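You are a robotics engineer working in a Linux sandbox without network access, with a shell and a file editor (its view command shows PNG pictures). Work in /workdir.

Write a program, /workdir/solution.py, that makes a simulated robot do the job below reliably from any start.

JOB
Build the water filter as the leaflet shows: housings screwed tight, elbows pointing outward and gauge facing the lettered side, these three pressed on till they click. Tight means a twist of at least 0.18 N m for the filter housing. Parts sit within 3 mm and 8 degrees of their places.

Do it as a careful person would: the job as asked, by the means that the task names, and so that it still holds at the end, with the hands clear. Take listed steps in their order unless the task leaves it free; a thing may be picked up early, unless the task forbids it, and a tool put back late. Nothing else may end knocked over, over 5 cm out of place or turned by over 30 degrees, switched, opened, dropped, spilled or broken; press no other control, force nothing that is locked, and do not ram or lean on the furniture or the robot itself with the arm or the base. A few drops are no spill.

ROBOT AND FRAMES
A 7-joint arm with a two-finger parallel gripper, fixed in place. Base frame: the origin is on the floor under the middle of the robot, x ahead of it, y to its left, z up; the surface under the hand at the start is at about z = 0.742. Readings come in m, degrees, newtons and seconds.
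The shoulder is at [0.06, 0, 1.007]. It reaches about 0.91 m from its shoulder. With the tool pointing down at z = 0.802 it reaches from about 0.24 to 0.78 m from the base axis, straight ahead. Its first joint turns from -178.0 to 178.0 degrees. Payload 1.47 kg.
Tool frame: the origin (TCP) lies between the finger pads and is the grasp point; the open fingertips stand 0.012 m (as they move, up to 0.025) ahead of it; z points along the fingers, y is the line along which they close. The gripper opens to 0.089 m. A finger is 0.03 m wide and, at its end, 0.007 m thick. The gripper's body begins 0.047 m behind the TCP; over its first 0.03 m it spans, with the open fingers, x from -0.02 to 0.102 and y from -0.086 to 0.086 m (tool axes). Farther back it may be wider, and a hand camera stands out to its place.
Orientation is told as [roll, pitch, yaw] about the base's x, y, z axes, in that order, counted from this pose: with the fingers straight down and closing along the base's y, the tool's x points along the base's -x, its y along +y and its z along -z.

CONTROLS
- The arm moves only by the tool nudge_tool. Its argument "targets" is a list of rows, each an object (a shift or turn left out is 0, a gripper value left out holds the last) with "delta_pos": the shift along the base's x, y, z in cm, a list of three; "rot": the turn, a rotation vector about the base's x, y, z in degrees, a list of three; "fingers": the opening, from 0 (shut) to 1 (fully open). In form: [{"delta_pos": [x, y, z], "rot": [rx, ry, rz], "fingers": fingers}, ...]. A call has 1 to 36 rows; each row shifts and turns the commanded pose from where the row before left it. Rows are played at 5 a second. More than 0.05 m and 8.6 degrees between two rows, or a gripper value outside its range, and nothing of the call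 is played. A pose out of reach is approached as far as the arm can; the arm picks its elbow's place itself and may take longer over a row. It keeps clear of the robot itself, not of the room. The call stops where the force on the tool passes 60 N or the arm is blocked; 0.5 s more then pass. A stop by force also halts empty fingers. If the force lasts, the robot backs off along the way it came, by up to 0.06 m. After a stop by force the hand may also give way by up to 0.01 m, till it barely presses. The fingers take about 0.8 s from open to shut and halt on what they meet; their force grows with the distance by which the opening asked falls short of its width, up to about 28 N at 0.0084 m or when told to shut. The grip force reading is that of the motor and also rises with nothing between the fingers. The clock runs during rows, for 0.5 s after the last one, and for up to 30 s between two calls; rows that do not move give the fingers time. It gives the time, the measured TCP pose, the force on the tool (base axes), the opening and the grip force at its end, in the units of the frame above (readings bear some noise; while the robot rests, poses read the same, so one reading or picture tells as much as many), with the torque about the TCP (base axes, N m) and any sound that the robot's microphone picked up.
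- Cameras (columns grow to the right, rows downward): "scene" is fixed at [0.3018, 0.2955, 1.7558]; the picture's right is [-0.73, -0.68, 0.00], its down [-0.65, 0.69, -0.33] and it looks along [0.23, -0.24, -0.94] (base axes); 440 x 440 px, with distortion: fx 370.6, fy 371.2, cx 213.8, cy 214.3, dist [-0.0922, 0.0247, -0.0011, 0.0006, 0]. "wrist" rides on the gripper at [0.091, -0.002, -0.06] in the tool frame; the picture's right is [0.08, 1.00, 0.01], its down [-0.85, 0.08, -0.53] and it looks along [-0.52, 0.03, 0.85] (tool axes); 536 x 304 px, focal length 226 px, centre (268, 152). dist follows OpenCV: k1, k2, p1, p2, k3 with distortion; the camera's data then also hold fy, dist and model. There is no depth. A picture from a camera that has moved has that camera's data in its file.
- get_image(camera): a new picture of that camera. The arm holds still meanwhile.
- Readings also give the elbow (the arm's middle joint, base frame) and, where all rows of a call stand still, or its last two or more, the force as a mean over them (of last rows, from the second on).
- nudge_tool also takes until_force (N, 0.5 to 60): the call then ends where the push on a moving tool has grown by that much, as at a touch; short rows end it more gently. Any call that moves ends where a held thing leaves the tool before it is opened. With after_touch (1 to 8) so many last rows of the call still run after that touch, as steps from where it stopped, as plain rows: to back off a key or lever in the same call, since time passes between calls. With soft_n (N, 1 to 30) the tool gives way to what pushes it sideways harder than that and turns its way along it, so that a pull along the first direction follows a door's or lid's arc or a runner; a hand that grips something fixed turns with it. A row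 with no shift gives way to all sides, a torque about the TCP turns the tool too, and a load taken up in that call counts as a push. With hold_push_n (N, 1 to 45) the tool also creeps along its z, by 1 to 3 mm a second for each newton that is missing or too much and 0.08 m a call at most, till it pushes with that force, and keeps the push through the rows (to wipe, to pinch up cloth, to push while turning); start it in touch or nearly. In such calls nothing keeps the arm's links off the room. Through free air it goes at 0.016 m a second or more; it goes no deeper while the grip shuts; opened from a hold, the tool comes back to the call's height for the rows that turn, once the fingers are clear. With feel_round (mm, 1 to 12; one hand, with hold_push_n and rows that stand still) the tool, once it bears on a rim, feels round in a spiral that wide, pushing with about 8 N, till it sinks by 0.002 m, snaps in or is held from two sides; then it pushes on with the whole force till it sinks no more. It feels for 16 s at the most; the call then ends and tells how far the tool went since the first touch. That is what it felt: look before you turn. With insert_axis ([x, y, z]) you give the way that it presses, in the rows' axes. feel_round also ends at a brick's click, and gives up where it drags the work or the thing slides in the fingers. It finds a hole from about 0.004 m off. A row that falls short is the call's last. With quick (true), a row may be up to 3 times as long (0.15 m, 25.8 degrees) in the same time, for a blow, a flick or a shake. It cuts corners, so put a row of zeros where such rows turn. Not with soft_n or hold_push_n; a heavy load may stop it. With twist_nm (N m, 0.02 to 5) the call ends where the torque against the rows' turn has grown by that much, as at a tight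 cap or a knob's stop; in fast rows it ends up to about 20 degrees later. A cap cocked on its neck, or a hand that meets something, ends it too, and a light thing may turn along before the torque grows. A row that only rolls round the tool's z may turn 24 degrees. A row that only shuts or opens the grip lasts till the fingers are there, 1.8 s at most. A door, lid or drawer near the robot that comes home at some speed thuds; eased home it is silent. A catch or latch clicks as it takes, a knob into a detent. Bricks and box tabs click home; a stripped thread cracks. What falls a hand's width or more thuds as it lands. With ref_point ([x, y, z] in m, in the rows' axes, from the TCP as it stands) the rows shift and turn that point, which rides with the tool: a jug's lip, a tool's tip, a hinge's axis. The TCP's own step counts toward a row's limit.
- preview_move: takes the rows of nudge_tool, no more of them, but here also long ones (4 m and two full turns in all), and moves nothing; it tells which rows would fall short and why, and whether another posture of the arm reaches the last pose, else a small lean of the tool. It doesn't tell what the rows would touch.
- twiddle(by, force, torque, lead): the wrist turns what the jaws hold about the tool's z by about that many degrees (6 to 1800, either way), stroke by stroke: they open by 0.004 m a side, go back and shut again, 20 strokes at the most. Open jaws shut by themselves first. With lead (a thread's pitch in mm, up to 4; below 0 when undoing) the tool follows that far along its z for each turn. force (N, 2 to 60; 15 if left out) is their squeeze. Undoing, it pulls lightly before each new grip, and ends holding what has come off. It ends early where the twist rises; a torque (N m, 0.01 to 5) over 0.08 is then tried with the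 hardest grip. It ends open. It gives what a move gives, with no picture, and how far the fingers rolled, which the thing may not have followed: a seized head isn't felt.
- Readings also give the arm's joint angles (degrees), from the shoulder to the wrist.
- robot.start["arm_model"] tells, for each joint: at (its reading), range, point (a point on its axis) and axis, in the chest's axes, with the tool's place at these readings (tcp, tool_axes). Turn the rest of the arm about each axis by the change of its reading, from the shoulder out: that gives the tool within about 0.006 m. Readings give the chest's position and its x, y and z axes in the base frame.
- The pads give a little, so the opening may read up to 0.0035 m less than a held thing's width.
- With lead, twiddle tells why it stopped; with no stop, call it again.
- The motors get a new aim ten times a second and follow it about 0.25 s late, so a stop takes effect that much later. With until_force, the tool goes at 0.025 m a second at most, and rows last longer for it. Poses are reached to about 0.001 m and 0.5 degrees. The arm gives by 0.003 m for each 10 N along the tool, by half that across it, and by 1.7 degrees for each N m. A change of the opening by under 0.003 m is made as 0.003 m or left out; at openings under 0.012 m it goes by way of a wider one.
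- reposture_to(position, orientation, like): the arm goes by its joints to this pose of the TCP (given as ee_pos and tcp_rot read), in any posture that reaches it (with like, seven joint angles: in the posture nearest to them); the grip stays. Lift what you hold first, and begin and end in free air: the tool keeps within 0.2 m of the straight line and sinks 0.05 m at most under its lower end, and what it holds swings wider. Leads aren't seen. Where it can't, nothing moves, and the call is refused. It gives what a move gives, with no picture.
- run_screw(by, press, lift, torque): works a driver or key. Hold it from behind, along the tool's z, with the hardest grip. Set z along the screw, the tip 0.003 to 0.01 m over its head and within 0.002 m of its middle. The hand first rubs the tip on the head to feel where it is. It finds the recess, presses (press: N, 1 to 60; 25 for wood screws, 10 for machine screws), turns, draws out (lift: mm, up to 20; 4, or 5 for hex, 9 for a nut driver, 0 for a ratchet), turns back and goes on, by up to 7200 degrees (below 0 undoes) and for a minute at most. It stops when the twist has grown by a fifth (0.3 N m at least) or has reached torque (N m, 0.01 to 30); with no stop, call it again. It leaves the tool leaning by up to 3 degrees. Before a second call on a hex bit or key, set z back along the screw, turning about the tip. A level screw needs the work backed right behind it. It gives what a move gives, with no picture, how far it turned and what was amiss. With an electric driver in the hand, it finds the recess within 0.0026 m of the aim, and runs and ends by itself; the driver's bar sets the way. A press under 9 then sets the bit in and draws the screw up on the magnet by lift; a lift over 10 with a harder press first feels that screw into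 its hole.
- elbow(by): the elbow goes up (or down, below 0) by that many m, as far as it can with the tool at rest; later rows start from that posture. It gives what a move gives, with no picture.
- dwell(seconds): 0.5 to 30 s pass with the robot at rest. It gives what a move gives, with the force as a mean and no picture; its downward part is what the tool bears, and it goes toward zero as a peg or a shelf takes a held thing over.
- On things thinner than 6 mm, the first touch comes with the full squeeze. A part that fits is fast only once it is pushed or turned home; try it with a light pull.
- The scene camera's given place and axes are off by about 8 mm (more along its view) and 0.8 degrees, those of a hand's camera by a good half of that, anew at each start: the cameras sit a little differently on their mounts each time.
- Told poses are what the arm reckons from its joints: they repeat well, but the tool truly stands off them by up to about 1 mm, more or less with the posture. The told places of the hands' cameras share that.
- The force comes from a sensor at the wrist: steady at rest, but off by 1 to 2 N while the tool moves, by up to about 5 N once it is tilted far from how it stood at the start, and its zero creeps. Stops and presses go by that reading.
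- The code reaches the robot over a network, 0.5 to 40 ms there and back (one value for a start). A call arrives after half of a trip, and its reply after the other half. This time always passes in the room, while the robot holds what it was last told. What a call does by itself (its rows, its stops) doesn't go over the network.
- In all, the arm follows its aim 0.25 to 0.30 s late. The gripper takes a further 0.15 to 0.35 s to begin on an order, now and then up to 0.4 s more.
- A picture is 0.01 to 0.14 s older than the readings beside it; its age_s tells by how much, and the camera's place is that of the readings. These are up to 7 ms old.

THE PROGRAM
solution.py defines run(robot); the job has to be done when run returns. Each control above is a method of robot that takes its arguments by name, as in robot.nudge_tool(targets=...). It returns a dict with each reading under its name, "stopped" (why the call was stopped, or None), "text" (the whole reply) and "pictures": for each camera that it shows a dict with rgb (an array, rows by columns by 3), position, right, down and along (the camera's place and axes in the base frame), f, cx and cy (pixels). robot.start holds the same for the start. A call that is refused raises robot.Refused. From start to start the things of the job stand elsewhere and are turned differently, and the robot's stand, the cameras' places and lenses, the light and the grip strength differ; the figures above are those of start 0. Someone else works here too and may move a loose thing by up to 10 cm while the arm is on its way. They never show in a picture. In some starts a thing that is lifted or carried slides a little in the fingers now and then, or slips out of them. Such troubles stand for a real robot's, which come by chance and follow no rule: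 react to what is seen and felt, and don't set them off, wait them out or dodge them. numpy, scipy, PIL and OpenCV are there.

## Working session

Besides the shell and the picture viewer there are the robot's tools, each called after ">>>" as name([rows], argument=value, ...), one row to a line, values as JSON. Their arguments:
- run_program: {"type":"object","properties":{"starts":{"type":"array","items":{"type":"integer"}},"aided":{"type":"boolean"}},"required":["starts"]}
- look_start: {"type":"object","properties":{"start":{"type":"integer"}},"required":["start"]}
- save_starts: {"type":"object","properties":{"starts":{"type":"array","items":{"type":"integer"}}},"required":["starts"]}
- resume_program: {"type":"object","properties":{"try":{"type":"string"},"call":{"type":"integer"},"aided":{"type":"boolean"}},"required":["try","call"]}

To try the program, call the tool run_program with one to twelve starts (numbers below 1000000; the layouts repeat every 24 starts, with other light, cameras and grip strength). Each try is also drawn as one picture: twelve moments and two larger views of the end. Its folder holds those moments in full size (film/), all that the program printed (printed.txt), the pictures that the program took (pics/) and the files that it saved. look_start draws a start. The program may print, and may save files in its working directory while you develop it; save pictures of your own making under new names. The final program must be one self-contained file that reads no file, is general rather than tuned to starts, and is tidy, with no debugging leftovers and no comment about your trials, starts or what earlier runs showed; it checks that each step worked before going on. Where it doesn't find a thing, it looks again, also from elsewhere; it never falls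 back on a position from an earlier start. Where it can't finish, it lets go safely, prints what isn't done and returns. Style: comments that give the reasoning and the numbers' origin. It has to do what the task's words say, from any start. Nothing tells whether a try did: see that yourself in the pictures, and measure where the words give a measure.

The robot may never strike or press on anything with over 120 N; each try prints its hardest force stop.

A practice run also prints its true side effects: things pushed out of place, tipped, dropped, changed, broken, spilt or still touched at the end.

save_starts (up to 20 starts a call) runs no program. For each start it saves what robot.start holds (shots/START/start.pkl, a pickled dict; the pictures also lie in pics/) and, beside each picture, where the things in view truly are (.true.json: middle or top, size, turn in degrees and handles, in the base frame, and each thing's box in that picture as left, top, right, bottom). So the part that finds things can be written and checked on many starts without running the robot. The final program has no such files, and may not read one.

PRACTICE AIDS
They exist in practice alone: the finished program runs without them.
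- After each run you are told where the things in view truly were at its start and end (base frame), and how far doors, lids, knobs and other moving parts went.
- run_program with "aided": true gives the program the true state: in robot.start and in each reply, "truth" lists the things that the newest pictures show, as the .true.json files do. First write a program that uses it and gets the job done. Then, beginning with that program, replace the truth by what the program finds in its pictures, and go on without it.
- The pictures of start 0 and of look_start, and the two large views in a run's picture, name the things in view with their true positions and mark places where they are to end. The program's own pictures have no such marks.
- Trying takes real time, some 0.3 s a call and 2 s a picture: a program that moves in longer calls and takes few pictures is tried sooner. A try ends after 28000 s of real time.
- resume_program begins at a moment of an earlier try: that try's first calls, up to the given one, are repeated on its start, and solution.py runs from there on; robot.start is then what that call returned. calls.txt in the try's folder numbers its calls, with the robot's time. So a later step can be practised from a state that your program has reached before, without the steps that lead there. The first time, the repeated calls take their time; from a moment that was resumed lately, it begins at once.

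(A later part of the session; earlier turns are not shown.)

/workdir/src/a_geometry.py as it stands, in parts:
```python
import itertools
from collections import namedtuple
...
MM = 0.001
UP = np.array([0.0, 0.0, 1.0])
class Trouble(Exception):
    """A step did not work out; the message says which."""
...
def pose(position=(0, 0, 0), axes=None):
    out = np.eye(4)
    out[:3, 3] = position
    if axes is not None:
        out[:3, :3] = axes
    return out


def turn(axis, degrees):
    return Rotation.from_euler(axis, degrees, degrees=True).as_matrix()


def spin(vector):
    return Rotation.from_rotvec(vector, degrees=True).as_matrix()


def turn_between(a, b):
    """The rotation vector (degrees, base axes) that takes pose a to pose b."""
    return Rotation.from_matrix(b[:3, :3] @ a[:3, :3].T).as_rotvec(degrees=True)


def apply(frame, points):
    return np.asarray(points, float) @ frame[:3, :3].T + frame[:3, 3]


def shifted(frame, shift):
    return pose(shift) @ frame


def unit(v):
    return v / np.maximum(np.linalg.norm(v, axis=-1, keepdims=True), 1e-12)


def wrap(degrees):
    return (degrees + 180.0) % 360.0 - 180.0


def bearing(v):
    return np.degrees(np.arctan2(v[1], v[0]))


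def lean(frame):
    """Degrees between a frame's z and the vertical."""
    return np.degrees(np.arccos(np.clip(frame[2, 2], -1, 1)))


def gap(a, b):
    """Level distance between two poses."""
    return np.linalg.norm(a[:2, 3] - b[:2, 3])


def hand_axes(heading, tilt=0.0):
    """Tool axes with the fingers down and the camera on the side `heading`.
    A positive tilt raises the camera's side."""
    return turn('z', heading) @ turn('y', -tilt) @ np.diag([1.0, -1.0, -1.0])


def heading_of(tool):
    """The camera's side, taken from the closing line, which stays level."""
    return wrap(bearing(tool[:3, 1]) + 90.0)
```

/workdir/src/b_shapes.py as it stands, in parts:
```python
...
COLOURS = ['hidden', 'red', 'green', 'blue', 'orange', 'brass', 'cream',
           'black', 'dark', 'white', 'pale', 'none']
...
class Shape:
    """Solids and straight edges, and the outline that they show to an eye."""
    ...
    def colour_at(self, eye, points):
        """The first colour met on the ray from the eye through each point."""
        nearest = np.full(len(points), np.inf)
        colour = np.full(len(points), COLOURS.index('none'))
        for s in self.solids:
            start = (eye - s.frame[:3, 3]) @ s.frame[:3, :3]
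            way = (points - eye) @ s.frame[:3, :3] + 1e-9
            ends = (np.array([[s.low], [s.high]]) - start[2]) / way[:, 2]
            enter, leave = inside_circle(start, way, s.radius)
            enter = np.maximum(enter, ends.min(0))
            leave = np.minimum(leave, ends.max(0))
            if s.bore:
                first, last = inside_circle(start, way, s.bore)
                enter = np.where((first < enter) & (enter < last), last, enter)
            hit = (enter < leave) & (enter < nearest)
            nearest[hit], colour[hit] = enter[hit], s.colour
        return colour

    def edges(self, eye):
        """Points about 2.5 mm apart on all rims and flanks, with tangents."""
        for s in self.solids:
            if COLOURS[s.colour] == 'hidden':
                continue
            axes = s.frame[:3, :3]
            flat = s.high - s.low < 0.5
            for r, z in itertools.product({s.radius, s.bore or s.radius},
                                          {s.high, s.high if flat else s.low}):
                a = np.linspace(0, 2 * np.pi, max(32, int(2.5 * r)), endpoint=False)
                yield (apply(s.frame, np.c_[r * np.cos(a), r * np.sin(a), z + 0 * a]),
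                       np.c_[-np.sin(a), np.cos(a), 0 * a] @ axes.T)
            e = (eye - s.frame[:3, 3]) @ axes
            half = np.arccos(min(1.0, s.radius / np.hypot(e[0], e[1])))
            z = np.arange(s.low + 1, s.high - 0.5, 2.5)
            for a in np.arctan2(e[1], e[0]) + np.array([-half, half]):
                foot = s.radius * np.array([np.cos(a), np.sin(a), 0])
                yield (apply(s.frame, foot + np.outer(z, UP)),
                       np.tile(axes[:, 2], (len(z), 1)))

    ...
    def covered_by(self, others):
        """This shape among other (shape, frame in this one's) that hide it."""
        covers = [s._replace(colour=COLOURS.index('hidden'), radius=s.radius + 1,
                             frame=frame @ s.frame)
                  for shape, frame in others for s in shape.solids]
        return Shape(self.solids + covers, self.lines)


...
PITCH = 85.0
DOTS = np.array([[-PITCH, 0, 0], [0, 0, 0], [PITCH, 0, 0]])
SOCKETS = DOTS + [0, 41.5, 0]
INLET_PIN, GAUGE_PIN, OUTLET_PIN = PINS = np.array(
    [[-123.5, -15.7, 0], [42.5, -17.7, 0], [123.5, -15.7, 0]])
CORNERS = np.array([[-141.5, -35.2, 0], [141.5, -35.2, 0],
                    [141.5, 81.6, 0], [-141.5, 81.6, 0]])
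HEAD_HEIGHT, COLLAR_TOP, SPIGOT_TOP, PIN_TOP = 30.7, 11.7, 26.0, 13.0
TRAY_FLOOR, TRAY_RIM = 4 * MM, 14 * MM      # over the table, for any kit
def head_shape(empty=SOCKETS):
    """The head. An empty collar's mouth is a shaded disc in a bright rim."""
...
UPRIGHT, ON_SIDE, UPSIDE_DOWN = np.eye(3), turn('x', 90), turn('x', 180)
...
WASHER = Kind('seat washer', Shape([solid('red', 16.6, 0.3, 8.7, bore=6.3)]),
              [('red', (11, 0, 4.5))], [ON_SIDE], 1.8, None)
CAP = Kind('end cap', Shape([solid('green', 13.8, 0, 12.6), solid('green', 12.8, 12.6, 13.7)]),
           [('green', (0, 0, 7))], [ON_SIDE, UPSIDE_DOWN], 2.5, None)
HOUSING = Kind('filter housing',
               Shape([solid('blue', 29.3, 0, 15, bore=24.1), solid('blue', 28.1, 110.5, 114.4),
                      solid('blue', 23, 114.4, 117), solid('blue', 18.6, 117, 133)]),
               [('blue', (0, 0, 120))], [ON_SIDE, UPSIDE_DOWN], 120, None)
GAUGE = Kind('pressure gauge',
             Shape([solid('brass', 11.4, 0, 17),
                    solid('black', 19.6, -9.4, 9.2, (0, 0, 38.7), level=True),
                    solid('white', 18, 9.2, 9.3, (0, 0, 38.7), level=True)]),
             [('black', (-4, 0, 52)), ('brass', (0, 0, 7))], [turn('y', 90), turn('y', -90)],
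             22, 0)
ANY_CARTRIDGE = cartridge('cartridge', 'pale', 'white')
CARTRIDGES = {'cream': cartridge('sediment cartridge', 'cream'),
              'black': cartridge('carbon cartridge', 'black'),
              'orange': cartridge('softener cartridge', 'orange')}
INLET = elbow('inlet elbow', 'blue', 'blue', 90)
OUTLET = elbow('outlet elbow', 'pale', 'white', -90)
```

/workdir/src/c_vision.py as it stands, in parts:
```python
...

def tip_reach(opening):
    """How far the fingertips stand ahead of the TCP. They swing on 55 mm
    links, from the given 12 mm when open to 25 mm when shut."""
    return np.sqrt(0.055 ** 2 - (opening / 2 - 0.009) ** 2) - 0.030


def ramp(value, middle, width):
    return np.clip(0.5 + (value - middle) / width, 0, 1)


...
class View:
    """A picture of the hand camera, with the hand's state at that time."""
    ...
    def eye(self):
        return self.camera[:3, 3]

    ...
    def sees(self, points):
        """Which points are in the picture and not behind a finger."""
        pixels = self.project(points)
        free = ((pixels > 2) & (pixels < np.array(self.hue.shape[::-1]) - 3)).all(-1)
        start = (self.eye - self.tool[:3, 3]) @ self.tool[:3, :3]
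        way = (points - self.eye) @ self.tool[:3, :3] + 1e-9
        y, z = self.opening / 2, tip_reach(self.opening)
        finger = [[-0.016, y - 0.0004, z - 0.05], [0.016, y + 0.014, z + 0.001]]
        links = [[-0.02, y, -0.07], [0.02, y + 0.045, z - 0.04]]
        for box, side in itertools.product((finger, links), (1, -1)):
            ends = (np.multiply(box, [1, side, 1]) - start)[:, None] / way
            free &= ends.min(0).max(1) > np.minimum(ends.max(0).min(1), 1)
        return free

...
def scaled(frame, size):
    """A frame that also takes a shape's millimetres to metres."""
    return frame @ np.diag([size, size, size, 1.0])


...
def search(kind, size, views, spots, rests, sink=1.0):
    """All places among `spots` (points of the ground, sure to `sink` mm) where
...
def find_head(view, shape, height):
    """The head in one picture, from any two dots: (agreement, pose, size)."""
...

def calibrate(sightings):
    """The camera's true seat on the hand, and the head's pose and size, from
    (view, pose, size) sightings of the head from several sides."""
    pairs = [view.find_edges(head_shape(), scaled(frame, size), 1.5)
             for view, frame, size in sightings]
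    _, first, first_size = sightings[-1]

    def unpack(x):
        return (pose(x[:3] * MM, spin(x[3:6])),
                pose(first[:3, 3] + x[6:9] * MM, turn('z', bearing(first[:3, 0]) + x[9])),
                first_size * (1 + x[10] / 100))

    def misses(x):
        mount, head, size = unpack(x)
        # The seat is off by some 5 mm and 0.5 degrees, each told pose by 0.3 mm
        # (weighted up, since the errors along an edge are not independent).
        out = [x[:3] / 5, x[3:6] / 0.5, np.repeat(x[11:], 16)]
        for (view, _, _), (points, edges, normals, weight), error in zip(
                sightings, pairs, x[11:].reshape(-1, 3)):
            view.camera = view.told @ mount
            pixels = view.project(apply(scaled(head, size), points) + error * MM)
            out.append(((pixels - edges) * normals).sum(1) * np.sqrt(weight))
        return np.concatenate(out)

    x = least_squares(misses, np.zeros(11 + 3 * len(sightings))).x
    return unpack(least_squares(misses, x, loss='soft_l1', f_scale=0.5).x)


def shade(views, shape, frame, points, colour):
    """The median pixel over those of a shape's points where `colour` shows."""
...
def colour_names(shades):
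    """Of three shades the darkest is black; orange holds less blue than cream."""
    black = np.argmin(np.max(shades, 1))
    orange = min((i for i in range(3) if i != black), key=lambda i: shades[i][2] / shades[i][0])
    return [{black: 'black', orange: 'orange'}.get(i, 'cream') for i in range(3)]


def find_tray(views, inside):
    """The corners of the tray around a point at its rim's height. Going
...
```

```bash
cd /workdir && cut -c1-170 runs/009_start1/printed.txt | sed -n '1,24p'
```

```text
[0.3 0.3 0.6] [-0.1 -0.   0. ] [-91.2, -53.1, 56.0, 112.0, 42.6, 101.0, 140.3] [0.1081, 0.2159, 1.206] None
[ 0.4  0.2 -1.1] [-0.1  0.1  0.1] [-57.2, -15.1, 18.6, 126.9, 26.5, 50.1, -52.4] [0.0588, 0.033, 1.303] None
[ 0.4  0.4 -0.1] [-0.1  0.   0.1] [-51.5, -33.2, 29.6, 138.9, 33.2, 51.0, -39.6] [0.004, 0.1119, 1.277] None
[ 0.8  0.1 -0.6] [-0.1  0.   0.1] [-25.7, -35.9, 29.3, 141.8, 21.8, 46.5, -9.2] [-0.0498, 0.082, 1.2709] None
[-0.7  0.1  0.9] [ 0.1 -0.1 -0.3] [-23.6, -31.4, 47.1, 132.7, 17.4, 47.0, 14.1] [-0.0371, 0.0838, 1.2761] None
[-0.3  0.1 -0.3] [-0.1  0.1  0.2] [-44.5, -23.6, 81.5, 113.8, 9.5, 50.1, 35.8] [0.018, 0.1142, 1.279] None
[ 0.6  0.4 -0.2] [-0.1 -0.1 -0.3] [-120.3, -32.5, 119.1, 93.6, 29.7, 71.8, -1.3] [0.1899, 0.1311, 1.2398] None
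[-0.1 -0.5  0.2] [ 0.4 -0.1  0.3] [-89.2, -20.5, 106.7, 136.2, 27.3, 16.9, 3.8] [0.109, 0.117, 1.2761] None
[-0.3  0.  -0.2] [-0.3  0.1  0.1] [-120.4, -31.9, 119.6, 94.1, 29.3, 71.2, -0.7] [0.1889, 0.1288, 1.2421] None
[ 0.1  0.  -0. ] [0.3 0.1 0. ] [-141.1, -48.7, 128.9, 67.9, 35.9, 88.9, -2.3] [0.274, 0.1201, 1.1749] None
[ 0.4  0.5 -0.6] [-0.3  0.2  0. ] [-114.3, -41.0, 107.1, 93.0, 40.5, 76.5, 67.7] [0.1899, 0.1652, 1.2181] None
[-0.3 -0.8  0.5] [0.5 0.1 0. ] [-107.2, -46.2, 103.9, 95.7, 35.9, 72.6, 72.1] [0.174, 0.1949, 1.2011] None
[-0.3  0.4 -0.8] [0.1 0.1 0. ] [-111.4, -51.8, 96.1, 91.9, 51.8, 83.8, 137.0] [0.1939, 0.199, 1.1839] None
[ 0.1 -0.2 -0.2] [-0.2  0.3  0. ] [-140.0, -68.0, 112.1, 49.0, 49.7, 106.2, 150.3] [0.305, 0.142, 1.0979] None
[0.2 0.  0. ] [-0.  -0.2  0. ] [-112.0, -51.7, 96.5, 91.2, 51.5, 84.4, 137.1] [0.1961, 0.1972, 1.1838] None
[ 0.   0.2 -0.1] [ 0.1  0.  -0.1] [-100.5, -49.3, 92.9, 108.3, 55.1, 72.6, 132.1] [0.1522, 0.211, 1.1962] None
[ 0.8 -1.4  1.3] [ 0.1  0.1 -0.3] [-129.6, -25.9, 133.0, 94.3, 19.9, 68.6, -70.3] [0.1918, 0.099, 1.255] None
[0.1 0.1 0.2] [ 0.1 -0.   0.3] [-132.6, -22.6, 134.5, 102.2, 28.9, 60.3, -78.1] [0.187, 0.0828, 1.2631] None
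[-0.1  0.2 -0.5] [-0.1 -0.4 -0.1] [-138.5, -23.0, 144.6, 94.2, 14.3, 67.8, -141.5] [0.196, 0.079, 1.26] None
[-0.2  0.   0.3] [ 0.1  0.2 -0. ] [-155.5, -48.0, 145.9, 67.0, 35.0, 89.9, -153.7] [0.2972, 0.0761, 1.1709] None
[-0.2 -0.2 -0.2] [-0.2  0.1 -0. ] [-129.3, -25.7, 133.0, 94.9, 20.2, 68.1, -145.1] [0.191, 0.0991, 1.256] None
[-0.3  0.6  0.2] [ 0.1 -0.2 -0.2] [-121.5, -21.8, 132.5, 105.8, 14.5, 56.7, -138.4] [0.167, 0.1009, 1.266] None
[-0.1 -1.   0.1] [0.  0.2 0.2] [-124.5, 26.3, 132.3, 127.8, -20.2, 71.5, -152.3] [0.036, -0.1029, 1.285] None
[ 0.5  0.7 -0.1] [ 0.1 -0.1 -0. ] [-124.4, 24.4, 130.3, 131.4, -20.2, 66.4, -152.8] [0.0419, -0.0969, 1.2881] None
```

```bash
cd /workdir && python - <<'E'
p='src/b_shapes.py'; s=open(p).read()
s=s.replace('''            hit = (enter < leave) & (enter < nearest)
''','''            if COLOURS[s.colour] == 'hidden':
                leave = np.minimum(leave, 1)        # it only counts in front
            hit = (enter < leave) & (enter < nearest)
''')
s+='''# The hand, in metres and tool axes.
WIDEST, HALF_FINGER = 0.089, 0.015


def tip_reach(opening):
    """How far the fingertips stand ahead of the TCP. They swing on 55 mm
    links, from the given 12 mm when open to 25 mm when shut."""
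    return np.sqrt(0.055 ** 2 - (opening / 2 - 0.009) ** 2) - 0.030


def finger_boxes(opening):
    """Two corners each of the fingers' ends, their shanks and their links."""
    x, y, z = HALF_FINGER, opening / 2, tip_reach(opening)
    one = np.array([[[-x, y, z - 0.014], [x, y + 0.007, z]],
                    [[-x, y, z - 0.045], [x, y + 0.014, z - 0.014]],
                    [[-0.02, y, -0.06], [0.02, y + 0.042, z - 0.042]]])
    return np.vstack([one, one * [1, -1, 1]])


@functools.lru_cache(64)
def hand_points(opening):
    """Points that fill the fingers, the body with its camera, and the wrist."""
    body = [[-0.02, -0.086, -0.077], [0.102, 0.086, -0.044]]
    wrist = [[-0.04, -0.05, -0.24], [0.06, 0.05, -0.077]]
    points = []
    for low, high in [*finger_boxes(opening), np.array(body), np.array(wrist)]:
        counts = np.clip(abs(high - low) // 0.007 + 1, 2, 9).astype(int)
        points += itertools.product(*map(np.linspace, low, high, counts))
    return np.array(points)


'''
open(p,'w').write(s)
p='src/a_geometry.py'; s=open(p).read()
s=s.replace("import itertools","import functools\nimport itertools")
open(p,'w').write(s)
p='src/c_vision.py'; s=open(p).read()
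a=s.index("def tip_reach"); b=s.index("def ramp"); s=s[:a]+s[b:]
a=s.index("        y, z = self.opening / 2"); b=s.index("            free &= ends.min")
s=s[:a]+'''        for box in finger_boxes(self.opening):
            ends = (np.sort(box, 0) + [[-0.6 * MM], [0.6 * MM]] - start)[:, None] / way
'''+s[b:]
s=s.replace("def calibrate(sightings):","def calibrate(sightings, top):").replace('''sightings of the head from several sides."""''','''sightings of the head from several sides and the
    height at which its top face was felt."""''')
s=s.replace('''        out = [x[:3] / 5, x[3:6] / 0.5, np.repeat(x[11:], 16)]''','''        out = [x[:3] / 5, x[3:6] / 0.5, np.repeat([*x[11:], (head[2, 3] - top) / MM], 16)]''')
open(p,'w').write(s)
E
cat > src/d_arm.py <<'E'
# --------------------------------------------------------------------- arm

SHOULDER = np.array([0.06, 0.0, 1.007])
STIFFNESS = 1900.0      # N/m: what the arm and its servos give under a push from below
STILL = [{}, {}]        # rows that let the arm settle and give a mean force


def stretch(tool):
    """Distance from shoulder to wrist; the arm is straight at 0.648 m. By the
    arm model the wrist lies 0.247 m behind the TCP and 0.076 m to its side."""
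    line = tool[:3, 3] - 0.247 * tool[:3, 2] - SHOULDER
    return np.hypot(line @ tool[:3, 2], np.linalg.norm(np.cross(line, tool[:3, 2])) - 0.076)


def wrist_angle(tool):
    """The last joint's angle when the elbow is straight up."""
    return wrap(bearing(tool[:3, 3] - SHOULDER) - heading_of(tool))


def row(shift=(0, 0, 0), rotation=(0, 0, 0)):
    return {'delta_pos': [100 * float(s) for s in shift], 'rot': [float(r) for r in rotation]}


def rows_along(poses, step=0.035):
    rows = []
    for a, b in zip(poses, poses[1:]):
        shift, rotation = (b - a)[:3, 3], turn_between(a, b)
        count = int(max(np.linalg.norm(shift) / step, np.linalg.norm(rotation) / 8.4)) + 1
        rows += [row(shift / count, rotation / count)] * count
    return rows


class Arm:
    """The robot's controls and its latest readings."""

    def __init__(self, robot):
        self.robot, self.state = robot, robot.start

    @property
    def tool(self):
        return pose(self.state['ee_pos'], turn('xyz', self.state['tcp_rot']) @ hand_axes(180))

    @property
    def opening(self):
        return self.state['gripper_width']

    @property
    def force(self):
        return np.array(self.state.get('mean force', self.state['contact_force']))

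    @property
    def twist(self):
        return self.state['ft_torque'][2]

    @property
    def joints(self):
        return self.state['joint angles']

    def play(self, rows, **options):
        """Play any number of rows; gives the reason for a stop, if any."""
        for first in range(0, len(rows), 36):
            self.state = self.robot.nudge_tool(targets=rows[first:first + 36], **options)
            if self.state['stopped']:
                return self.state['stopped']
        return None

    def follow(self, poses, step=0.035):
        """Move through free air."""
        stopped = self.play(rows_along([self.tool, *poses], step) + STILL)
        if stopped:
            raise Trouble(f'a move was stopped ({stopped})')
        if np.linalg.norm((poses[-1] - self.tool)[:3, 3]) > 0.012:
            raise Trouble('a pose is out of reach')

    def settle(self, goal):
        """A short move, repeated until the servos' error of up to 1 mm is gone."""
        for _ in range(3):
            if (np.linalg.norm((goal - self.tool)[:3, 3]) < 0.35 * MM
                    and np.linalg.norm(turn_between(self.tool, goal)) < 0.3):
                return
            self.follow([goal])

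    def rise(self, height):
        self.follow([shifted(self.tool, height * UP)], step=0.015)

    def lower(self, goal, limit=3.5, step=2 * MM):
        """Go toward a pose until something is touched; tells whether it was.
        A stop takes 0.3 s, so 2 mm a row add about 5 N to the limit."""
        return bool(self.play(rows_along([self.tool, goal], step), until_force=limit))

    def fingers(self, opening):
        self.play([{'fingers': float(np.clip(opening / WIDEST, 0, 1))}] + STILL)

    def sweep(self, goal):
        """Poses on the straight way to a goal, with the hand turning the way
        round that the last joint allows. It stops at 175 degrees, and the
        swing of the elbow makes up for some more."""
        start = self.tool
        first = self.joints[6] + wrap(wrist_angle(start) - self.joints[6])
        last = first + wrap(wrist_angle(goal) - first)
        if abs(last) > 188:
            last = wrap(last)
        yaw = bearing(goal[:3, 3] - SHOULDER) - bearing(start[:3, 3] - SHOULDER) + first - last
        rest = turn_between(start, pose(axes=turn('z', -yaw)) @ goal)
        count = int(max(gap(start, goal) / 0.025, (abs(yaw) + np.linalg.norm(rest)) / 8)) + 1
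        return [pose(start[:3, 3] + t * (goal - start)[:3, 3],
                     turn('z', t * yaw) @ spin(t * rest) @ start[:3, :3])
                for t in np.linspace(0, 1, count + 1)]

    def straighten(self):
        """Bring the elbow up again. It keeps any sideways swing that it has
        taken on, which would wind the first joints toward their stops."""
        if abs(self.joints[2]) > 30:
            like = [bearing(self.tool[:3, 3] - SHOULDER), 0, 0, 110, 0, 70, wrist_angle(self.tool)]
            with contextlib.suppress(self.robot.Refused):
                self.state = self.robot.reposture_to(
                    position=self.state['ee_pos'], orientation=self.state['tcp_rot'],
                    like=[float(angle) for angle in like])


class Press:
    """A push straight down, from a hand that just touches.

    The bending arm turns half of a plain push into a sideways one, which
    would drag the loose head. So the push is built up in steps that cancel
    the sideways force, and it is taken back along the same line."""

    def __init__(self, arm):
        arm.play(STILL)
        self.arm, self.zero = arm, arm.force
        self.travel, self.clicked = np.zeros(3), False
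        # Measured: 0.38 mm toward the shoulder for each mm down pushes straight.
        self.slant = 0.38 * unit((SHOULDER - arm.tool[:3, 3]) * [1, 1, 0])

    def __enter__(self):
        return self

    def __exit__(self, *_):
        self.arm.play([row(-self.travel / 6)] * 6 + STILL)

    @property
    def force(self):
        return self.arm.force - self.zero

    def build_up(self, newtons):
        """Push until the force is reached or something clicks."""
        for _ in range(25):
            if self.clicked or self.force[2] > newtons - 1:
                return
            down = min(2.5 * MM, (newtons - self.force[2]) / STIFFNESS)
            aside = np.clip(0.2 * MM * self.force * [1, 1, 0], -1.5 * MM, 1.5 * MM)
            shift = down * (self.slant - UP) + aside
            self.travel += shift
            if self.arm.play([row(shift)] + STILL + STILL):
                return
            self.clicked = bool(self.arm.state.get('heard'))


E
cat > src/e_bench.py <<'E'
# ------------------------------------------------------------------- bench

class Part:
    """A part with its last known pose and, once mounted, its seat on the head."""

    def __init__(self, kind, frame):
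        self.kind, self.pose, self.seat = kind, frame, None


class Relief:
    """The heights of what stands on the table, on a grid."""

    STEP, CORNER, CELLS = 2.5 * MM, np.array([0.1, -0.8]), (360, 640)

    def __init__(self, table):
        self.height = np.full(self.CELLS, table, np.float32)
        self.widened = {}

    def cells(self, points):
        cells = np.round((points[:, :2] - self.CORNER) / self.STEP)
        return np.clip(cells, 0, np.subtract(self.CELLS, 1)).astype(np.int32)

    def points(self):
        places = self.CORNER + self.STEP * np.indices(self.CELLS).reshape(2, -1).T
        return np.c_[places, self.height.ravel()]

    def add(self, points):
        """Fill the points' convex hull up to the highest of them."""
        mask = np.zeros(self.CELLS, np.uint8)
        cv2.fillConvexPoly(mask, cv2.convexHull(self.cells(points)[:, ::-1].copy()), 1)
        np.maximum(self.height, points[:, 2].max(), out=self.height, where=mask > 0)

    def under(self, points, margin=0.0):
        """The greatest height within `margin` of each point."""
        if margin not in self.widened:
            width = 2 * round(margin / self.STEP) + 1
            self.widened[margin] = cv2.dilate(
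                self.height, cv2.getStructuringElement(cv2.MORPH_ELLIPSE, (width, width)))
        return self.widened[margin][tuple(self.cells(points).T)]

    def shortfall(self, points, margin):
        """How far the points have to rise to be clear."""
        return (self.under(points, margin) - points[:, 2]).max()


class Bench:
    """What is known of the table: the head, the trays and the parts."""

    def __init__(self, head, size):
        self.head, self.size = head, size
        self.table = head[2, 3] - HEAD_HEIGHT * size
        self.trays, self.parts = [], []

    def on_head(self, seat):
        """The pose of a seat, which is given in the head's millimetres."""
        return self.head @ pose(seat[:3, 3] * self.size, seat[:3, :3])

    def move_head(self, frame):
        self.head = frame
        for part in self.parts:
            if part.seat is not None:
                part.pose = self.on_head(part.seat)

    def hull(self, part):
        return apply(scaled(part.pose, self.size), part.kind.shape.hull())

    def neighbours(self, frame, reach, but=None):
        """The parts near a frame, as (shape, pose in that frame's millimetres)."""
        back = np.linalg.inv(scaled(frame, self.size))
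        return [(part.kind.shape, back @ scaled(part.pose, self.size)) for part in self.parts
                if part is not but and gap(part.pose, frame) < reach]

    def seen_head(self):
        """The head's shape, less what the parts hide."""
        empty = [socket for socket in SOCKETS if not any(
            gap(part.pose, self.on_head(pose(socket))) < 0.01
            and part.pose[2, 3] < self.head[2, 3] + COLLAR_TOP * self.size for part in self.parts)]
        return head_shape(empty).covered_by(self.neighbours(self.head, 0.18))

    def seen(self, part):
        """A part's shape, less what other parts hide."""
        return part.kind.shape.covered_by(self.neighbours(part.pose, 0.12, part))

    def ground(self):
        """The relief of all that a part can rest on."""
        relief = Relief(self.table)
        for corners in self.trays:
            relief.add(corners - (TRAY_RIM - TRAY_FLOOR) * UP)
        relief.add(apply(scaled(self.head, self.size), CORNERS))
        return relief

    def relief(self, without=None):
        """The relief of all that the hand has to keep clear of."""
        relief, head = self.ground(), scaled(self.head, self.size)
        for corners in self.trays:
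            for a, b, c in zip(np.roll(corners, 1, 0), corners, np.roll(corners, -1, 0)):
                # The rim is 6 mm thick, and its bends cut off the corners.
                inward, onward = unit(a - b), unit(c - b)
                relief.add(np.array([b, c, c + 0.006 * inward, b + 0.006 * inward]))
                relief.add(np.array([b, b + 0.024 * inward, b + 0.024 * onward]))
        square = np.array([[-1, -1, 0], [-1, 1, 0], [1, 1, 0], [1, -1, 0]])
        for places, radius, top in ((PINS, 5, PIN_TOP), (SOCKETS, 6, SPIGOT_TOP)):
            for place in places:
                relief.add(apply(head, place + radius * square + top * UP))
        for part in self.parts:
            if part is not without:
                for piece in part.kind.shape.solids:
                    relief.add(apply(scaled(part.pose, self.size), Shape([piece]).hull()))
        return relief

    def overhang(self, points):
        """The shift along y that brings points back over the table. A wall may
        stand where it ends, which is at least 15 mm past the trays."""
        ends = np.vstack(self.trays)[:, 1]
        return (max(0.0, ends.min() - 0.015 - points[:, 1].min())
                + min(0.0, ends.max() + 0.015 - points[:, 1].max()))

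    def cost(self, tool, opening, relief):
        """How awkward a pose of the hand is; 10 or more is not to be tried."""
        points = apply(tool, hand_points(round(opening, 3)))
        room = next((margin for margin in (0.02, 0.01, 0.005, 0.0025)
                     if relief.shortfall(points, margin) < 0), 0)
        reach = stretch(shifted(tool, 0.05 * UP))
        if not room or not 0.25 < reach < 0.636:
            return np.inf
        return (0.012 / room + abs(self.overhang(points)) / MM + max(0.0, reach - 0.6) / 0.01
                + (180 - lean(tool)) / 15 + (wrist_angle(tool) / 140) ** 2)


Grip = namedtuple('Grip', 'tool width')     # the tool's pose in the part's frame
PLAY = 0.014        # by how much the fingers open wider than what they take


def grip_on(kind, size, side, tilt):
    """The grip on a standing part with the camera toward its bearing `side`."""
    axes, hull = hand_axes(side, tilt), kind.shape.hull()
    across = size * hull[(hull[:, 2] > kind.tips) & (hull[:, 2] < kind.tips + 25)] @ axes[:, 1]
    width = np.ptp(across)
    # A tilted finger's lower corner is the one at the fingertips' height.
    height = kind.tips * size + HALF_FINGER * abs(axes[2, 0])
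    tips = height * UP + (across.min() + width / 2) * axes[:, 1]
    return Grip(pose(tips - tip_reach(width) * axes[:, 2], axes), width)


def yawed(frame, degrees):
    return frame @ pose(axes=turn('z', degrees))


def plan_mounting(bench, part, seat):
    """The best grip that takes a part straight to its seat, or None."""
    kind, relief = part.kind, bench.relief(without=part)
    if lean(part.pose) > 15:
        return None
    if kind.side is None:
        ways = itertools.product(range(0, 360, 10), (0, 8, -8, 16, -16, 24, -24))
    else:
        # Leaning toward the camera keeps the wrist off the housings.
        ways = itertools.product([kind.side], (-8, -16))
    plans = []
    for side, tilt in ways:
        grip = grip_on(kind, bench.size, side, tilt)
        plans.append((bench.cost(part.pose @ grip.tool, grip.width + PLAY, relief), grip))
    cost, grip = min(plans, key=lambda plan: plan[0])
    return grip if cost < 10 else None


def plan_turning(bench, part):
    """The best grip by which a part can be taken at all."""
    kind, relief = part.kind, bench.relief(without=part)
    sides = range(0, 360, 10 if kind.side is None else 90)
    grips = [grip_on(kind, bench.size, side, tilt) for side in sides for tilt in (0, 12, -12, 24, -24)]
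    cost, grip = min(((bench.cost(part.pose @ g.tool, g.width + PLAY, relief), g) for g in grips),
                     key=lambda plan: plan[0])
    if cost > 25:
        raise Trouble(f'there is no room to take the {part.kind.name}')
    return grip


def plan_parking(bench, part, grip):
    """Where on a tray to stand a held part so that it is easy to take again."""
    kind, relief = part.kind, bench.relief(without=part)
    then = grip_on(kind, bench.size, kind.side or 0, 0 if kind.side is None else -8)
    floor = bench.table + TRAY_FLOOR
    spots = relief.points().reshape(*Relief.CELLS, 3)[::10, ::10].reshape(-1, 3)
    spots = spots[(abs(spots[:, 2] - floor) < MM) & (relief.under(spots, 0.045) < floor + MM)]
    plans = [(np.inf, None)]
    for spot, yaw in itertools.product(spots, range(0, 360, 20)):
        rest = pose(spot, turn('z', yaw))
        plans.append((sum(bench.cost(rest @ g.tool, g.width + PLAY, relief) for g in (grip, then))
                      + gap(rest, part.pose) / 0.1, rest))
    cost, rest = min(plans, key=lambda plan: plan[0])
    if rest is None:
        raise Trouble(f'there is no room to put the {kind.name} down')
    return rest


E
cat > src/f_job.py <<'E'
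# --------------------------------------------------------------------- job

HOME = pose((0.45, 0.0, 1.06), hand_axes(0))
TABLE_GUESS = 0.742     # as given, to 1 cm; only used to begin the search for the head


class Builder:
    """Finds the parts and puts the filter together."""

    def __init__(self, robot):
        self.arm = Arm(robot)
        self.mount = np.eye(4)      # the camera's true seat against its told one
        self.bench = None
        self.held, self.grip = None, None

    # ---- looking

    def look(self):
        picture = self.arm.robot.get_image(camera='wrist')['pictures']['wrist']
        return View(picture, self.arm.tool, self.arm.opening, self.mount)

    def go_home(self):
        self.arm.rise(max(0.0, 1.0 - self.arm.tool[2, 3]))
        self.arm.follow(self.arm.sweep(pose(HOME[:3, 3], turn('z', -bearing(
            self.arm.tool[:3, 3] - SHOULDER)) @ self.arm.tool[:3, :3])))
        self.arm.follow(self.arm.sweep(HOME))
        self.arm.straighten()

    def overview(self, x):
        """Pictures straight down from along the table, well above all parts."""
        self.arm.fingers(0)         # shut fingers hide the least
        views = []
        for y in np.linspace(-0.25, 0.35, 5):
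            self.arm.follow(self.arm.sweep(pose((x, y, 1.04), hand_axes(0, 28))))
            views.append(self.look())
        return views

    def measure_head(self, views):
        """Find the head, feel its height and calibrate the camera on it."""
        shape = head_shape()
        found = [(view, *find_head(view, shape, TABLE_GUESS + HEAD_HEIGHT * MM)) for view in views]
        _, score, head, size = max(found, key=lambda f: f[1])
        if score < 0.6:
            raise Trouble('the filter head is not to be seen')
        sightings = [(view, frame, own_size) for view, own_score, frame, own_size in found
                     if own_score > 0.85 * score and gap(frame, head) < 0.01]
        middle, behind = apply(scaled(head, size), [0, 25, 0]), bearing(head[:3, 1])
        self.arm.follow(self.arm.sweep(pose((*middle[:2], 1.0), hand_axes(behind))))
        for side, tilt, height in ((140, 0, 0.09), (75, 18, 0.16), (-75, 18, 0.16),
                                   (-140, 0, 0.09), (0, 25, 0.12), (0, 0, 0.09)):
            self.arm.follow(self.arm.sweep(pose(middle + height * UP, hand_axes(behind + side, tilt))))
            view = self.look()
            frame, score = refit(shape, head, size, [view], (7, 7, 3, 0.7, 0.7, 2))
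            if score > 0.6:
                sightings.append((view, frame, size))
        if score < 0.6:
            raise Trouble('the filter head is no longer where it was')
        # The face between the first two dots is bare.
        bare = apply(scaled(frame, size), [-PITCH / 2, -5, 0]) + tip_reach(0) * UP
        self.arm.follow([pose(bare + 0.06 * UP, hand_axes(behind)),
                         pose(bare + 0.025 * UP, hand_axes(behind))])
        if not self.arm.lower(shifted(self.arm.tool, -0.05 * UP), step=1.4 * MM):
            raise Trouble('the filter head is not to be felt')
        top = self.arm.tool[2, 3] - tip_reach(0)
        self.arm.rise(0.08)
        self.mount, head, size = calibrate(sightings, top)
        self.bench = Bench(head, size)
        for view in views:
            view.camera = view.told @ self.mount

    def find_parts(self, views):
        """Find the trays and all fifteen parts; gives the cartridges' kinds in
        the order of the dots."""
        bench, size = self.bench, self.bench.size
        floor = bench.table + TRAY_FLOOR

        def find(kind, count, spots):
            found = search(kind, size, views, spots, [UPRIGHT])[:count]
            if len(found) < count or found[-1][0] < 0.45:
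                raise Trouble(f'a {kind.name} is not to be seen')
            return [Part(kind, frame) for _, frame in found]

        spots = Relief(floor).points()
        spots = spots[np.linalg.norm(spots[:, :2] - SHOULDER[:2], axis=1) < 0.8]
        bench.parts, bench.trays = [], []
        for kind in (CAP, HOUSING):
            bench.parts += find(kind, 3, spots)
            middle = np.mean([part.pose[:3, 3] for part in bench.parts[-3:]], 0)
            bench.trays.append(find_tray(views, (*middle[:2], bench.table + TRAY_RIM)))
        spots = spots[abs(bench.ground().under(spots) - floor) < MM]
        for kind, count in ((WASHER, 3), (INLET, 1), (OUTLET, 1), (GAUGE, 1), (ANY_CARTRIDGE, 3)):
            spots = spots[bench.relief().under(spots, 0.005) < floor + 2 * MM]
            bench.parts += find(kind, count, spots)
        probe, axis = CARTRIDGES['black'].shape, np.outer(np.arange(0, 70, 2), UP)
        cartridges = bench.parts[-3:]
        shades = [shade(views, probe.covered_by(bench.neighbours(part.pose, 0.3, part)),
                        scaled(part.pose, size), axis, 'black') for part in cartridges]
        for part, name in zip(cartridges, colour_names(shades)):
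            part.kind = CARTRIDGES[name]
        dots = [shade(views, head_shape(), scaled(bench.head, size), dot[None], 'dark') for dot in DOTS]
        return [CARTRIDGES[name] for name in colour_names(dots)]

    def survey(self):
        for x in (0.5, 0.44, 0.56):
            try:
                self.go_home()
                views = self.overview(x)
                self.measure_head(views)
                return self.find_parts(views)
            except Trouble as trouble:
                print(f'Looking again: {trouble}.')
        raise Trouble('the kit was not found complete')

    def track_head(self, view):
        """The head is loose, so it is found anew in each picture that is acted on."""
        bench, shape = self.bench, self.bench.seen_head()
        frame, score = refit(shape, bench.head, bench.size, [view], (3, 3, 0.3, 0.1, 0.1, 3))
        if score < 0.55:
            raise Trouble('the filter head is no longer where it was')
        bench.move_head(pose((*frame[:2, 3], bench.head[2, 3]), turn('z', bearing(frame[:3, 0]))))
        return score

    def track_load(self, view):
        """See how the held part sits now: it can slide along the pads and
        turn about the closing line."""
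        part, tool = self.held, view.tool
        part.pose = tool @ np.linalg.inv(self.grip.tool)
        pads = tool @ pose((tip_reach(self.grip.width) - 0.008) * UP)
        slack = (3, 0.6, 3, 1, 5, 0 if part.kind.side is None else 2)
        part.pose, score = refit(part.kind.shape, part.pose, self.bench.size, [view], slack, pads)
        if score < 0.35:
            raise Trouble(f'the {part.kind.name} does not sit right in the fingers')
        self.grip = self.grip._replace(tool=np.linalg.inv(part.pose) @ tool)
        return score

    def track_loose(self, part, view):
        """Check a part where it was last seen, and refine its pose."""
        slack = (3, 3, 0.3, 0, 0, 0 if part.kind.side is None else 6)
        frame, score = refit(self.bench.seen(part), part.pose, self.bench.size, [view], slack)
        if score < 0.5:
            raise Trouble(f'the {part.kind.name} is no longer where it was')
        part.pose = frame
        return score

    def find_again(self, part):
        """Look for a part that is not where it was thought to be."""
        bench = self.bench
        for x in (0.5, 0.42):
            self.travel(HOME)
            views = self.overview(x)
            spots = bench.ground().points()
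            spots = spots[np.linalg.norm(spots[:, :2] - part.pose[:2, 3], axis=1) < 0.2]
            for rests in ([UPRIGHT], part.kind.rests):
                for score, frame in search(part.kind, bench.size, views, spots, rests):
                    if score > 0.5 and all(gap(frame, other.pose) > 0.015 for other in bench.parts if other is not part):
                        part.pose = frame
                        return
        raise Trouble(f'the {part.kind.name} is not to be found')

    # ---- moving

    def travel(self, goal):
        """Go to a pose, passing 2 cm over whatever stands in the way. Keeping
        low keeps the fall short if the load should slip."""
        points = hand_points(round(self.arm.opening, 3))
        if self.held:
            points = np.vstack([points, apply(scaled(np.linalg.inv(self.grip.tool), self.bench.size),
                                              self.held.kind.shape.hull())])
        relief, way = self.bench.relief(without=self.held), self.arm.sweep(goal)
        for step in way[1:-1]:
            step[1, 3] += self.bench.overhang(apply(step, points))
        need = np.array([step[2, 3] + max(0.0, 0.02 + relief.shortfall(apply(step, points), 0.02))
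                         for step in way])
        need = np.minimum(np.maximum.accumulate(need), np.maximum.accumulate(need[::-1])[::-1])
        # Climb a step ahead of the need, and sink a step after it.
        for step, height in zip(way, ndimage.maximum_filter1d(need, 3)):
            step[2, 3] = height
        self.arm.follow([way[0], *way, way[-1], goal])

    def take(self, part, grip):
        """Pick a part up, after a last look from just above it."""
        arm, bench = self.arm, self.bench
        arm.fingers(grip.width + PLAY)
        tips = apply(part.pose @ grip.tool, hand_points(round(arm.opening, 3)))[:, 2].min()
        clear = (bench.hull(part)[:, 2].max() + 0.012 - tips) * UP
        self.travel(shifted(part.pose @ grip.tool, clear))
        self.track_loose(part, self.look())
        arm.settle(shifted(part.pose @ grip.tool, clear))
        if arm.lower(part.pose @ grip.tool, step=3 * MM):
            if arm.tool[2, 3] > (part.pose @ grip.tool)[2, 3] + 2 * MM:
                raise Trouble(f'the fingers met something at the {part.kind.name}')
            arm.rise(MM)
        # 4 mm short of its width holds the rubber washer and leaves it round.
        arm.fingers(grip.width - 4 * MM if part.kind is WASHER else 0)
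        if abs(arm.opening - grip.width) > 4 * MM:
            arm.fingers(grip.width + PLAY)
            raise Trouble(f'the fingers missed the {part.kind.name}')
        self.held, self.grip = part, Grip(np.linalg.inv(part.pose) @ arm.tool, arm.opening)
        part.seat = None
        arm.rise(0.015)

    def let_go(self):
        if self.held:
            self.held.pose = self.arm.tool @ np.linalg.inv(self.grip.tool)
        self.held = None
        self.arm.fingers(self.arm.opening + 0.01)

    def park(self):
        """Stand the held part on a free place of a tray."""
        rest = plan_parking(self.bench, self.held, self.grip)
        self.travel(shifted(rest @ self.grip.tool, 0.015 * UP))
        self.track_load(self.look())
        self.arm.settle(shifted(rest @ self.grip.tool, 0.008 * UP))
        self.arm.lower(shifted(rest @ self.grip.tool, -0.004 * UP), step=MM)
        self.let_go()

    # ---- building

    def line_up(self, seat, height):
        """Hold the load's foot `height` over its seat, by a picture of both."""
        def goal():
            return shifted(self.bench.on_head(seat) @ self.grip.tool, height * UP)

        for _ in range(4):
            if gap(goal(), self.arm.tool) > 0.015:
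                self.travel(goal())
            else:
                self.arm.follow([goal()], step=0.012)
            view = self.look()
            self.track_load(view)
            self.track_head(view)
            if (gap(goal(), self.arm.tool) < 3 * MM
                    and np.linalg.norm(turn_between(goal(), self.arm.tool)) < 3):
                self.arm.settle(goal())
                return
        raise Trouble(f'the {self.held.kind.name} does not come to rest over its seat')

    def slide_on(self, seat, peg, rest):
        """Lower the load over a peg whose top is `peg` mm over the seat, until
        its foot is `rest` mm over the seat."""
        arm, size = self.arm, self.bench.size
        # One picture tells least along the line of sight, so that is tried first.
        for offset in ((0, 0), (1.5, 0), (-1.5, 0), (0, 1.5), (0, -1.5), (3, 0), (-3, 0)):
            self.line_up(seat, peg * size + 0.01)
            home = self.bench.on_head(seat) @ self.grip.tool
            aside = turn('z', heading_of(home)) @ [*offset, 0] * MM
            arm.settle(shifted(home, aside + (peg * size + 0.005) * UP))
            arm.lower(shifted(home, aside + (rest * size - 0.003) * UP), step=MM)
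            if arm.tool[2, 3] - home[2, 3] < size * (peg + rest) / 2:
                return
            arm.rise(0.008)
        raise Trouble(f'the {self.held.kind.name} does not go onto its seat')

    def inspect(self, part, seat):
        """Step back from a mounted part; gives its pose against its seat's."""
        bench, arm = self.bench, self.arm
        part.seat, part.pose = seat, bench.on_head(seat)
        tips = apply(arm.tool, hand_points(round(arm.opening, 3)))[:, 2].min()
        arm.rise(bench.hull(part)[:, 2].max() + 0.015 - tips)
        view = self.look()
        self.track_head(view)
        slack = (1, 1, 3, 2, 2, 0 if part.kind.side is None else 6)
        frame, score = refit(bench.seen(part), part.pose, bench.size, [view], slack)
        off = np.linalg.inv(part.pose) @ frame
        if score < 0.35 or gap(frame, part.pose) > 3 * MM or lean(off) > 7 or off[2, 3] > 4 * MM:
            part.seat, part.pose = None, frame
            raise Trouble(f'the {part.kind.name} is not on its seat')
        return off

    def screw_down(self, part, seat):
        """Turn a housing that stands on its thread until it is tight."""
        arm, bench = self.arm, self.bench
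        knob = grip_on(HOUSING, bench.size, 0, 0)
        foot = part.pose[2, 3]
        for _ in range(6):
            # Wind the open hand back, then turn clockwise as far as the wrist goes.
            axis = bench.on_head(seat)[:3, 3]
            start = pose((*axis[:2], foot + 0.002), turn('z', bearing(axis - SHOULDER) + 140)) @ knob.tool
            arm.follow(arm.sweep(start))
            self.track_head(self.look())
            start[:2, 3] = bench.on_head(seat)[:2, 3]
            arm.settle(start)
            zero, before = arm.twist, arm.tool[2, 3]
            arm.fingers(0)
            lead = -3 * bench.size * 10 / 360 * UP
            snug = arm.play([row(lead, -10 * UP)] * 26, twist_nm=0.07)
            tight = snug and self.tighten(zero)
            foot += arm.tool[2, 3] - before
            part.pose[2, 3] = foot
            self.let_go()
            if tight:
                return
        raise Trouble('a filter housing does not get tight')

    def tighten(self, zero):
        arm = self.arm
        with Press(arm) as press:
            press.build_up(22)
            for _ in range(20):
                arm.play([row(rotation=-2 * UP)] + STILL)
                if arm.twist - zero > 0.3:
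                    return True
        return False

    def click_home(self, part, seat):
        """Press on a push fit with the shut fingers until it clicks."""
        arm, bench = self.arm, self.bench
        arm.fingers(0)
        top = bench.hull(part)[:, 2].max()
        axes = hand_axes(heading_of(arm.tool))
        touch = pose((*bench.on_head(seat)[:2, 3], top + tip_reach(0)) + 0.003 * axes[:, 0], axes)
        arm.settle(shifted(touch, 0.008 * UP))
        if not arm.lower(shifted(touch, -0.004 * UP), step=MM):
            raise Trouble(f'the {part.kind.name} is not to be felt')
        with Press(arm) as press:
            press.build_up(50)
        return press.clicked

    def mount_once(self, part, seat):
        bench, kind = self.bench, part.kind
        for _ in range(4):
            grip = plan_mounting(bench, part, seat)
            if grip:
                break
            self.take(part, plan_turning(bench, part))
            self.park()
        self.take(part, grip)
        if kind.side is None:
            seat = yawed(seat, 90 - heading_of(grip.tool))
        if kind is WASHER:
            self.slide_on(seat, SPIGOT_TOP - 0.5, COLLAR_TOP - kind.tips)
        elif kind is CAP:
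            self.slide_on(seat, 8, 0)
        elif kind is HOUSING:
            self.line_up(seat, 120 * bench.size)
            self.slide_on(seat, 12, 6.5)
        elif kind.side is None:
            self.slide_on(seat, 16.5, 0)
        else:
            self.slide_on(seat, 12.3, 1.5)
        self.let_go()
        if kind is HOUSING:
            self.screw_down(part, seat)
        self.inspect(part, seat)
        if kind.side is not None:
            self.click_home(part, seat)
            self.inspect(part, seat)

    def mount_part(self, kind, seat):
        bench = self.bench
        part = min((p for p in bench.parts if p.kind is kind and p.seat is None),
                   key=lambda p: gap(p.pose, bench.head))
        for _ in range(3):
            try:
                return self.mount_once(part, seat)
            except Trouble as trouble:
                print(f'Trying again: {trouble}.')
                if self.held and self.arm.opening > self.grip.width - 1.5 * MM:
                    self.park()
                else:
                    self.let_go()
                    self.find_again(part)
        raise Trouble(f'the {kind.name} could not be mounted')


def steps(cartridges):
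    """The leaflet's order, as (kind, seat on the head)."""
    # The sockets farthest from a part's tray come first, so that nothing is
    # carried over what has just been mounted.
    sockets = list(zip(SOCKETS, cartridges))
    return ([(WASHER, pose(at + 0.5 * UP)) for at, _ in sockets[::-1]]
            + [(kind, pose(at + 9.5 * UP)) for at, kind in sockets[::-1]]
            + [(CAP, pose(at + 94 * UP)) for at, _ in sockets[::-1]]
            + [(HOUSING, pose(at + UP)) for at, _ in sockets]
            + [(INLET, pose(INLET_PIN + 0.7 * UP, turn('z', 180))),
               (OUTLET, pose(OUTLET_PIN + 0.7 * UP)),
               (GAUGE, pose(GAUGE_PIN + 0.7 * UP, turn('z', -90)))])


def run(robot):
    builder = Builder(robot)
    try:
        for kind, seat in steps(builder.survey()):
            builder.mount_part(kind, seat)
        builder.travel(shifted(builder.arm.tool, (-0.05, 0, 0.15)))
        print('The filter is built.')
    except Trouble as trouble:
        print(f'Not done: {trouble}.')
E
cat > dev/debug.py <<'E'


# ======================= development recorder (not part of the final file)
import pickle, time, traceback
np.set_printoptions(precision=1, suppress=True, linewidth=200)
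_L = []; _V = []; _S = {}
def log(*a): _L.append(' '.join(str(x) for x in a))
def _true(t, size):
    yaw = t['yaw'] + (180 if 'inlet' in t['name'] else -90 if 'gauge' in t['name'] else 0)
    P = pose([*t['centre'][:2], t['foot_top_z'][0]], turn('z', yaw))
    if 'elbow' in t['name']: P = P @ pose([-4.8 * size, 0, 0])
    if 'head' in t['name']: P = P @ pose([0, -23.2 * size, HEAD_HEIGHT * size])
    return P
def _err(name, P, size):
    T = [t for t in _S.get('truth') or [] if t['name'] == name]
    if not T: return ''
    t = min(T, key=lambda t: np.linalg.norm((_true(t, size) - P)[:3, 3])); Q = _true(t, size)
    yaw = wrap(bearing(P[:3, 0]) - bearing(Q[:3, 0])) if any(w in name for w in ('head', 'elbow', 'gauge')) else 0
    return f" ERR {np.r_[(P - Q)[:3, 3] * 1e3, yaw]} tilt {t['tilt']}/{lean(P):.1f}"
class _Rec:
    def __init__(s, r): s.r = r; s.start = r.start; s.Refused = r.Refused; s.n = 0
    def __getattr__(s, name):
        def f(**k):
            s.n += 1
            try: r = getattr(s.r, name)(**k)
            except s.Refused as e: log('    #', s.n, name, 'REFUSED', e); raise
            if name == 'get_image': _S['truth'] = r.get('truth'); _S['pic'] = list(r['pictures'].values())[0]; _S['n'] = s.n
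            elif 'ee_pos' in r:
                o = {a: b for a, b in k.items() if a not in ('targets', 'position', 'orientation', 'like')}
                ex = [l[:150] for l in r['text'].split('\n') if not l.startswith(('t:', 'ee_pos', 'tcp_rot', 'contact_force:', 'ft_torque:', 'gripper_w', 'grip_force', 'joint', 'elbow', 'chest', 'mean', 'truth'))]
                log('    #', s.n, f"t{r['t']}", name[:3], len(k.get('targets', [])), o or '', r['ee_pos'], r['tcp_rot'], 'F', r.get('mean force', r['contact_force']), 'T', r['ft_torque'], 'w', r['gripper_width'], r['grip_force'], 'q3,7', r['joint angles'][2], r['joint angles'][6], ex or '')
            return r
        return f
def _hook(name):
    f = getattr(Builder, name)
    def g(self, *a, **k):
        b = self.bench; part = next((x for x in a if isinstance(x, Part)), self.held); grip = self.grip
        before = part.pose.copy() if part else None; head = b.head.copy() if b else None
        if not name.startswith(('track', 'look')): log('>' if name == 'mount_part' else ' ', name, part.kind.name if part else a[0].name if a and isinstance(a[0], Kind) else '', f'(call {self.arm.robot.n})')
        if name == 'mount_part': _S.setdefault('states', {})[self.arm.robot.n] = (self.mount, b.head, b.size, b.trays, [(p.kind.name, p.pose.copy(), p.seat) for p in b.parts])
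        try: r = f(self, *a, **k)
        except Trouble as e:
            if not hasattr(e, 'seen'): e.seen = 1; log('  !!', name, f'v{len(_V) - 1}', 'score %.2f' % _S.get('score', 0), e)
            raise
        b = self.bench; v = f'v{len(_V) - 1}'; sc = '%.2f' % _S.get('score', 0)
        if name == 'look':
            _V.append(dict(pic=_S['pic'], truth=_S['truth'], n=_S['n'], tool=r.tool, w=r.opening, mount=self.mount, head=head, size=b and b.size, trays=b and b.trays,
                           parts=b and [(p.kind.name, p.pose.copy(), p.seat) for p in b.parts], held=self.held and b.parts.index(self.held), grip=self.held and tuple(self.grip)))
        elif name == 'track_head': log('   head', v, sc, 'moved', np.r_[(b.head - head)[:2, 3] * 1e3, turn_between(head, b.head)[2]], _err('filter head', b.head, b.size))
        elif name == 'track_load':
            A, B = np.linalg.inv(grip.tool), np.linalg.inv(self.grip.tool)
            log('   load', v, part.kind.name, sc, 'slid', (B - A)[:3, 3] * 1e3, turn_between(A, B), _err(part.kind.name, part.pose, b.size))
        elif name == 'track_loose': log('   loose', v, part.kind.name, sc, 'moved', (part.pose - before)[:3, 3] * 1e3, _err(part.kind.name, part.pose, b.size))
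        elif name == 'inspect': log('   seat', v, part.kind.name, sc, 'off', r[:3, 3] * 1e3, turn_between(np.eye(4), r), _err(part.kind.name, part.pose, b.size))
        elif name == 'measure_head': log('   mount', self.mount[:3, 3] * 1e3, turn_between(np.eye(4), self.mount), 'size %.4f' % (b.size * 1e3), _err('filter head', b.head, b.size))
        elif name == 'find_parts':
            _S['truth'] = self.arm.robot.start.get('truth')
            for p in b.parts: log('   found', p.kind.name, p.pose[:3, 3] * 1e3, _err(p.kind.name, p.pose, b.size))
            log('   trays', [np.linalg.norm(t[1:3] - t[:2], axis=1) * 1e3 for t in b.trays])
        elif name == 'find_again': log('   refound', part.kind.name, part.pose[:3, 3] * 1e3, _err(part.kind.name, part.pose, b.size))
        return r
    setattr(Builder, name, g)
for _n in [n for n in vars(Builder) if not n.startswith('_') and callable(getattr(Builder, n)) and n not in ('travel',)]: _hook(_n)
_refit = refit
def refit(*a, **k):
    r = _refit(*a, **k); _S['score'] = r[1]; return r
_run = run
def run(robot):
    t0 = time.process_time(); rec = _Rec(robot)
    try: _run(rec)
    except Exception: print(traceback.format_exc()[-700:]); log(traceback.format_exc())
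    log('END calls', rec.n, 'pictures', len(_V), 'cpu', round(time.process_time() - t0))
    open('log.txt', 'w').write('\n'.join(_L) + '\n')
    for v in _V: v['pic'] = {k: x for k, x in v['pic'].items() if k != 'rgb'}
    pickle.dump(dict(views=_V, states=_S.get('states')), open('views.pkl', 'wb'))
E
cat > dev/build.sh <<'E'
#!/bin/sh
cd /workdir; cat src/*.py > solution.py; for f in "$@"; do cat dev/$f.py >> solution.py; done; python -c "import solution"
E
chmod +x dev/build.sh; dev/build.sh debug
```

```text
(no output)
```

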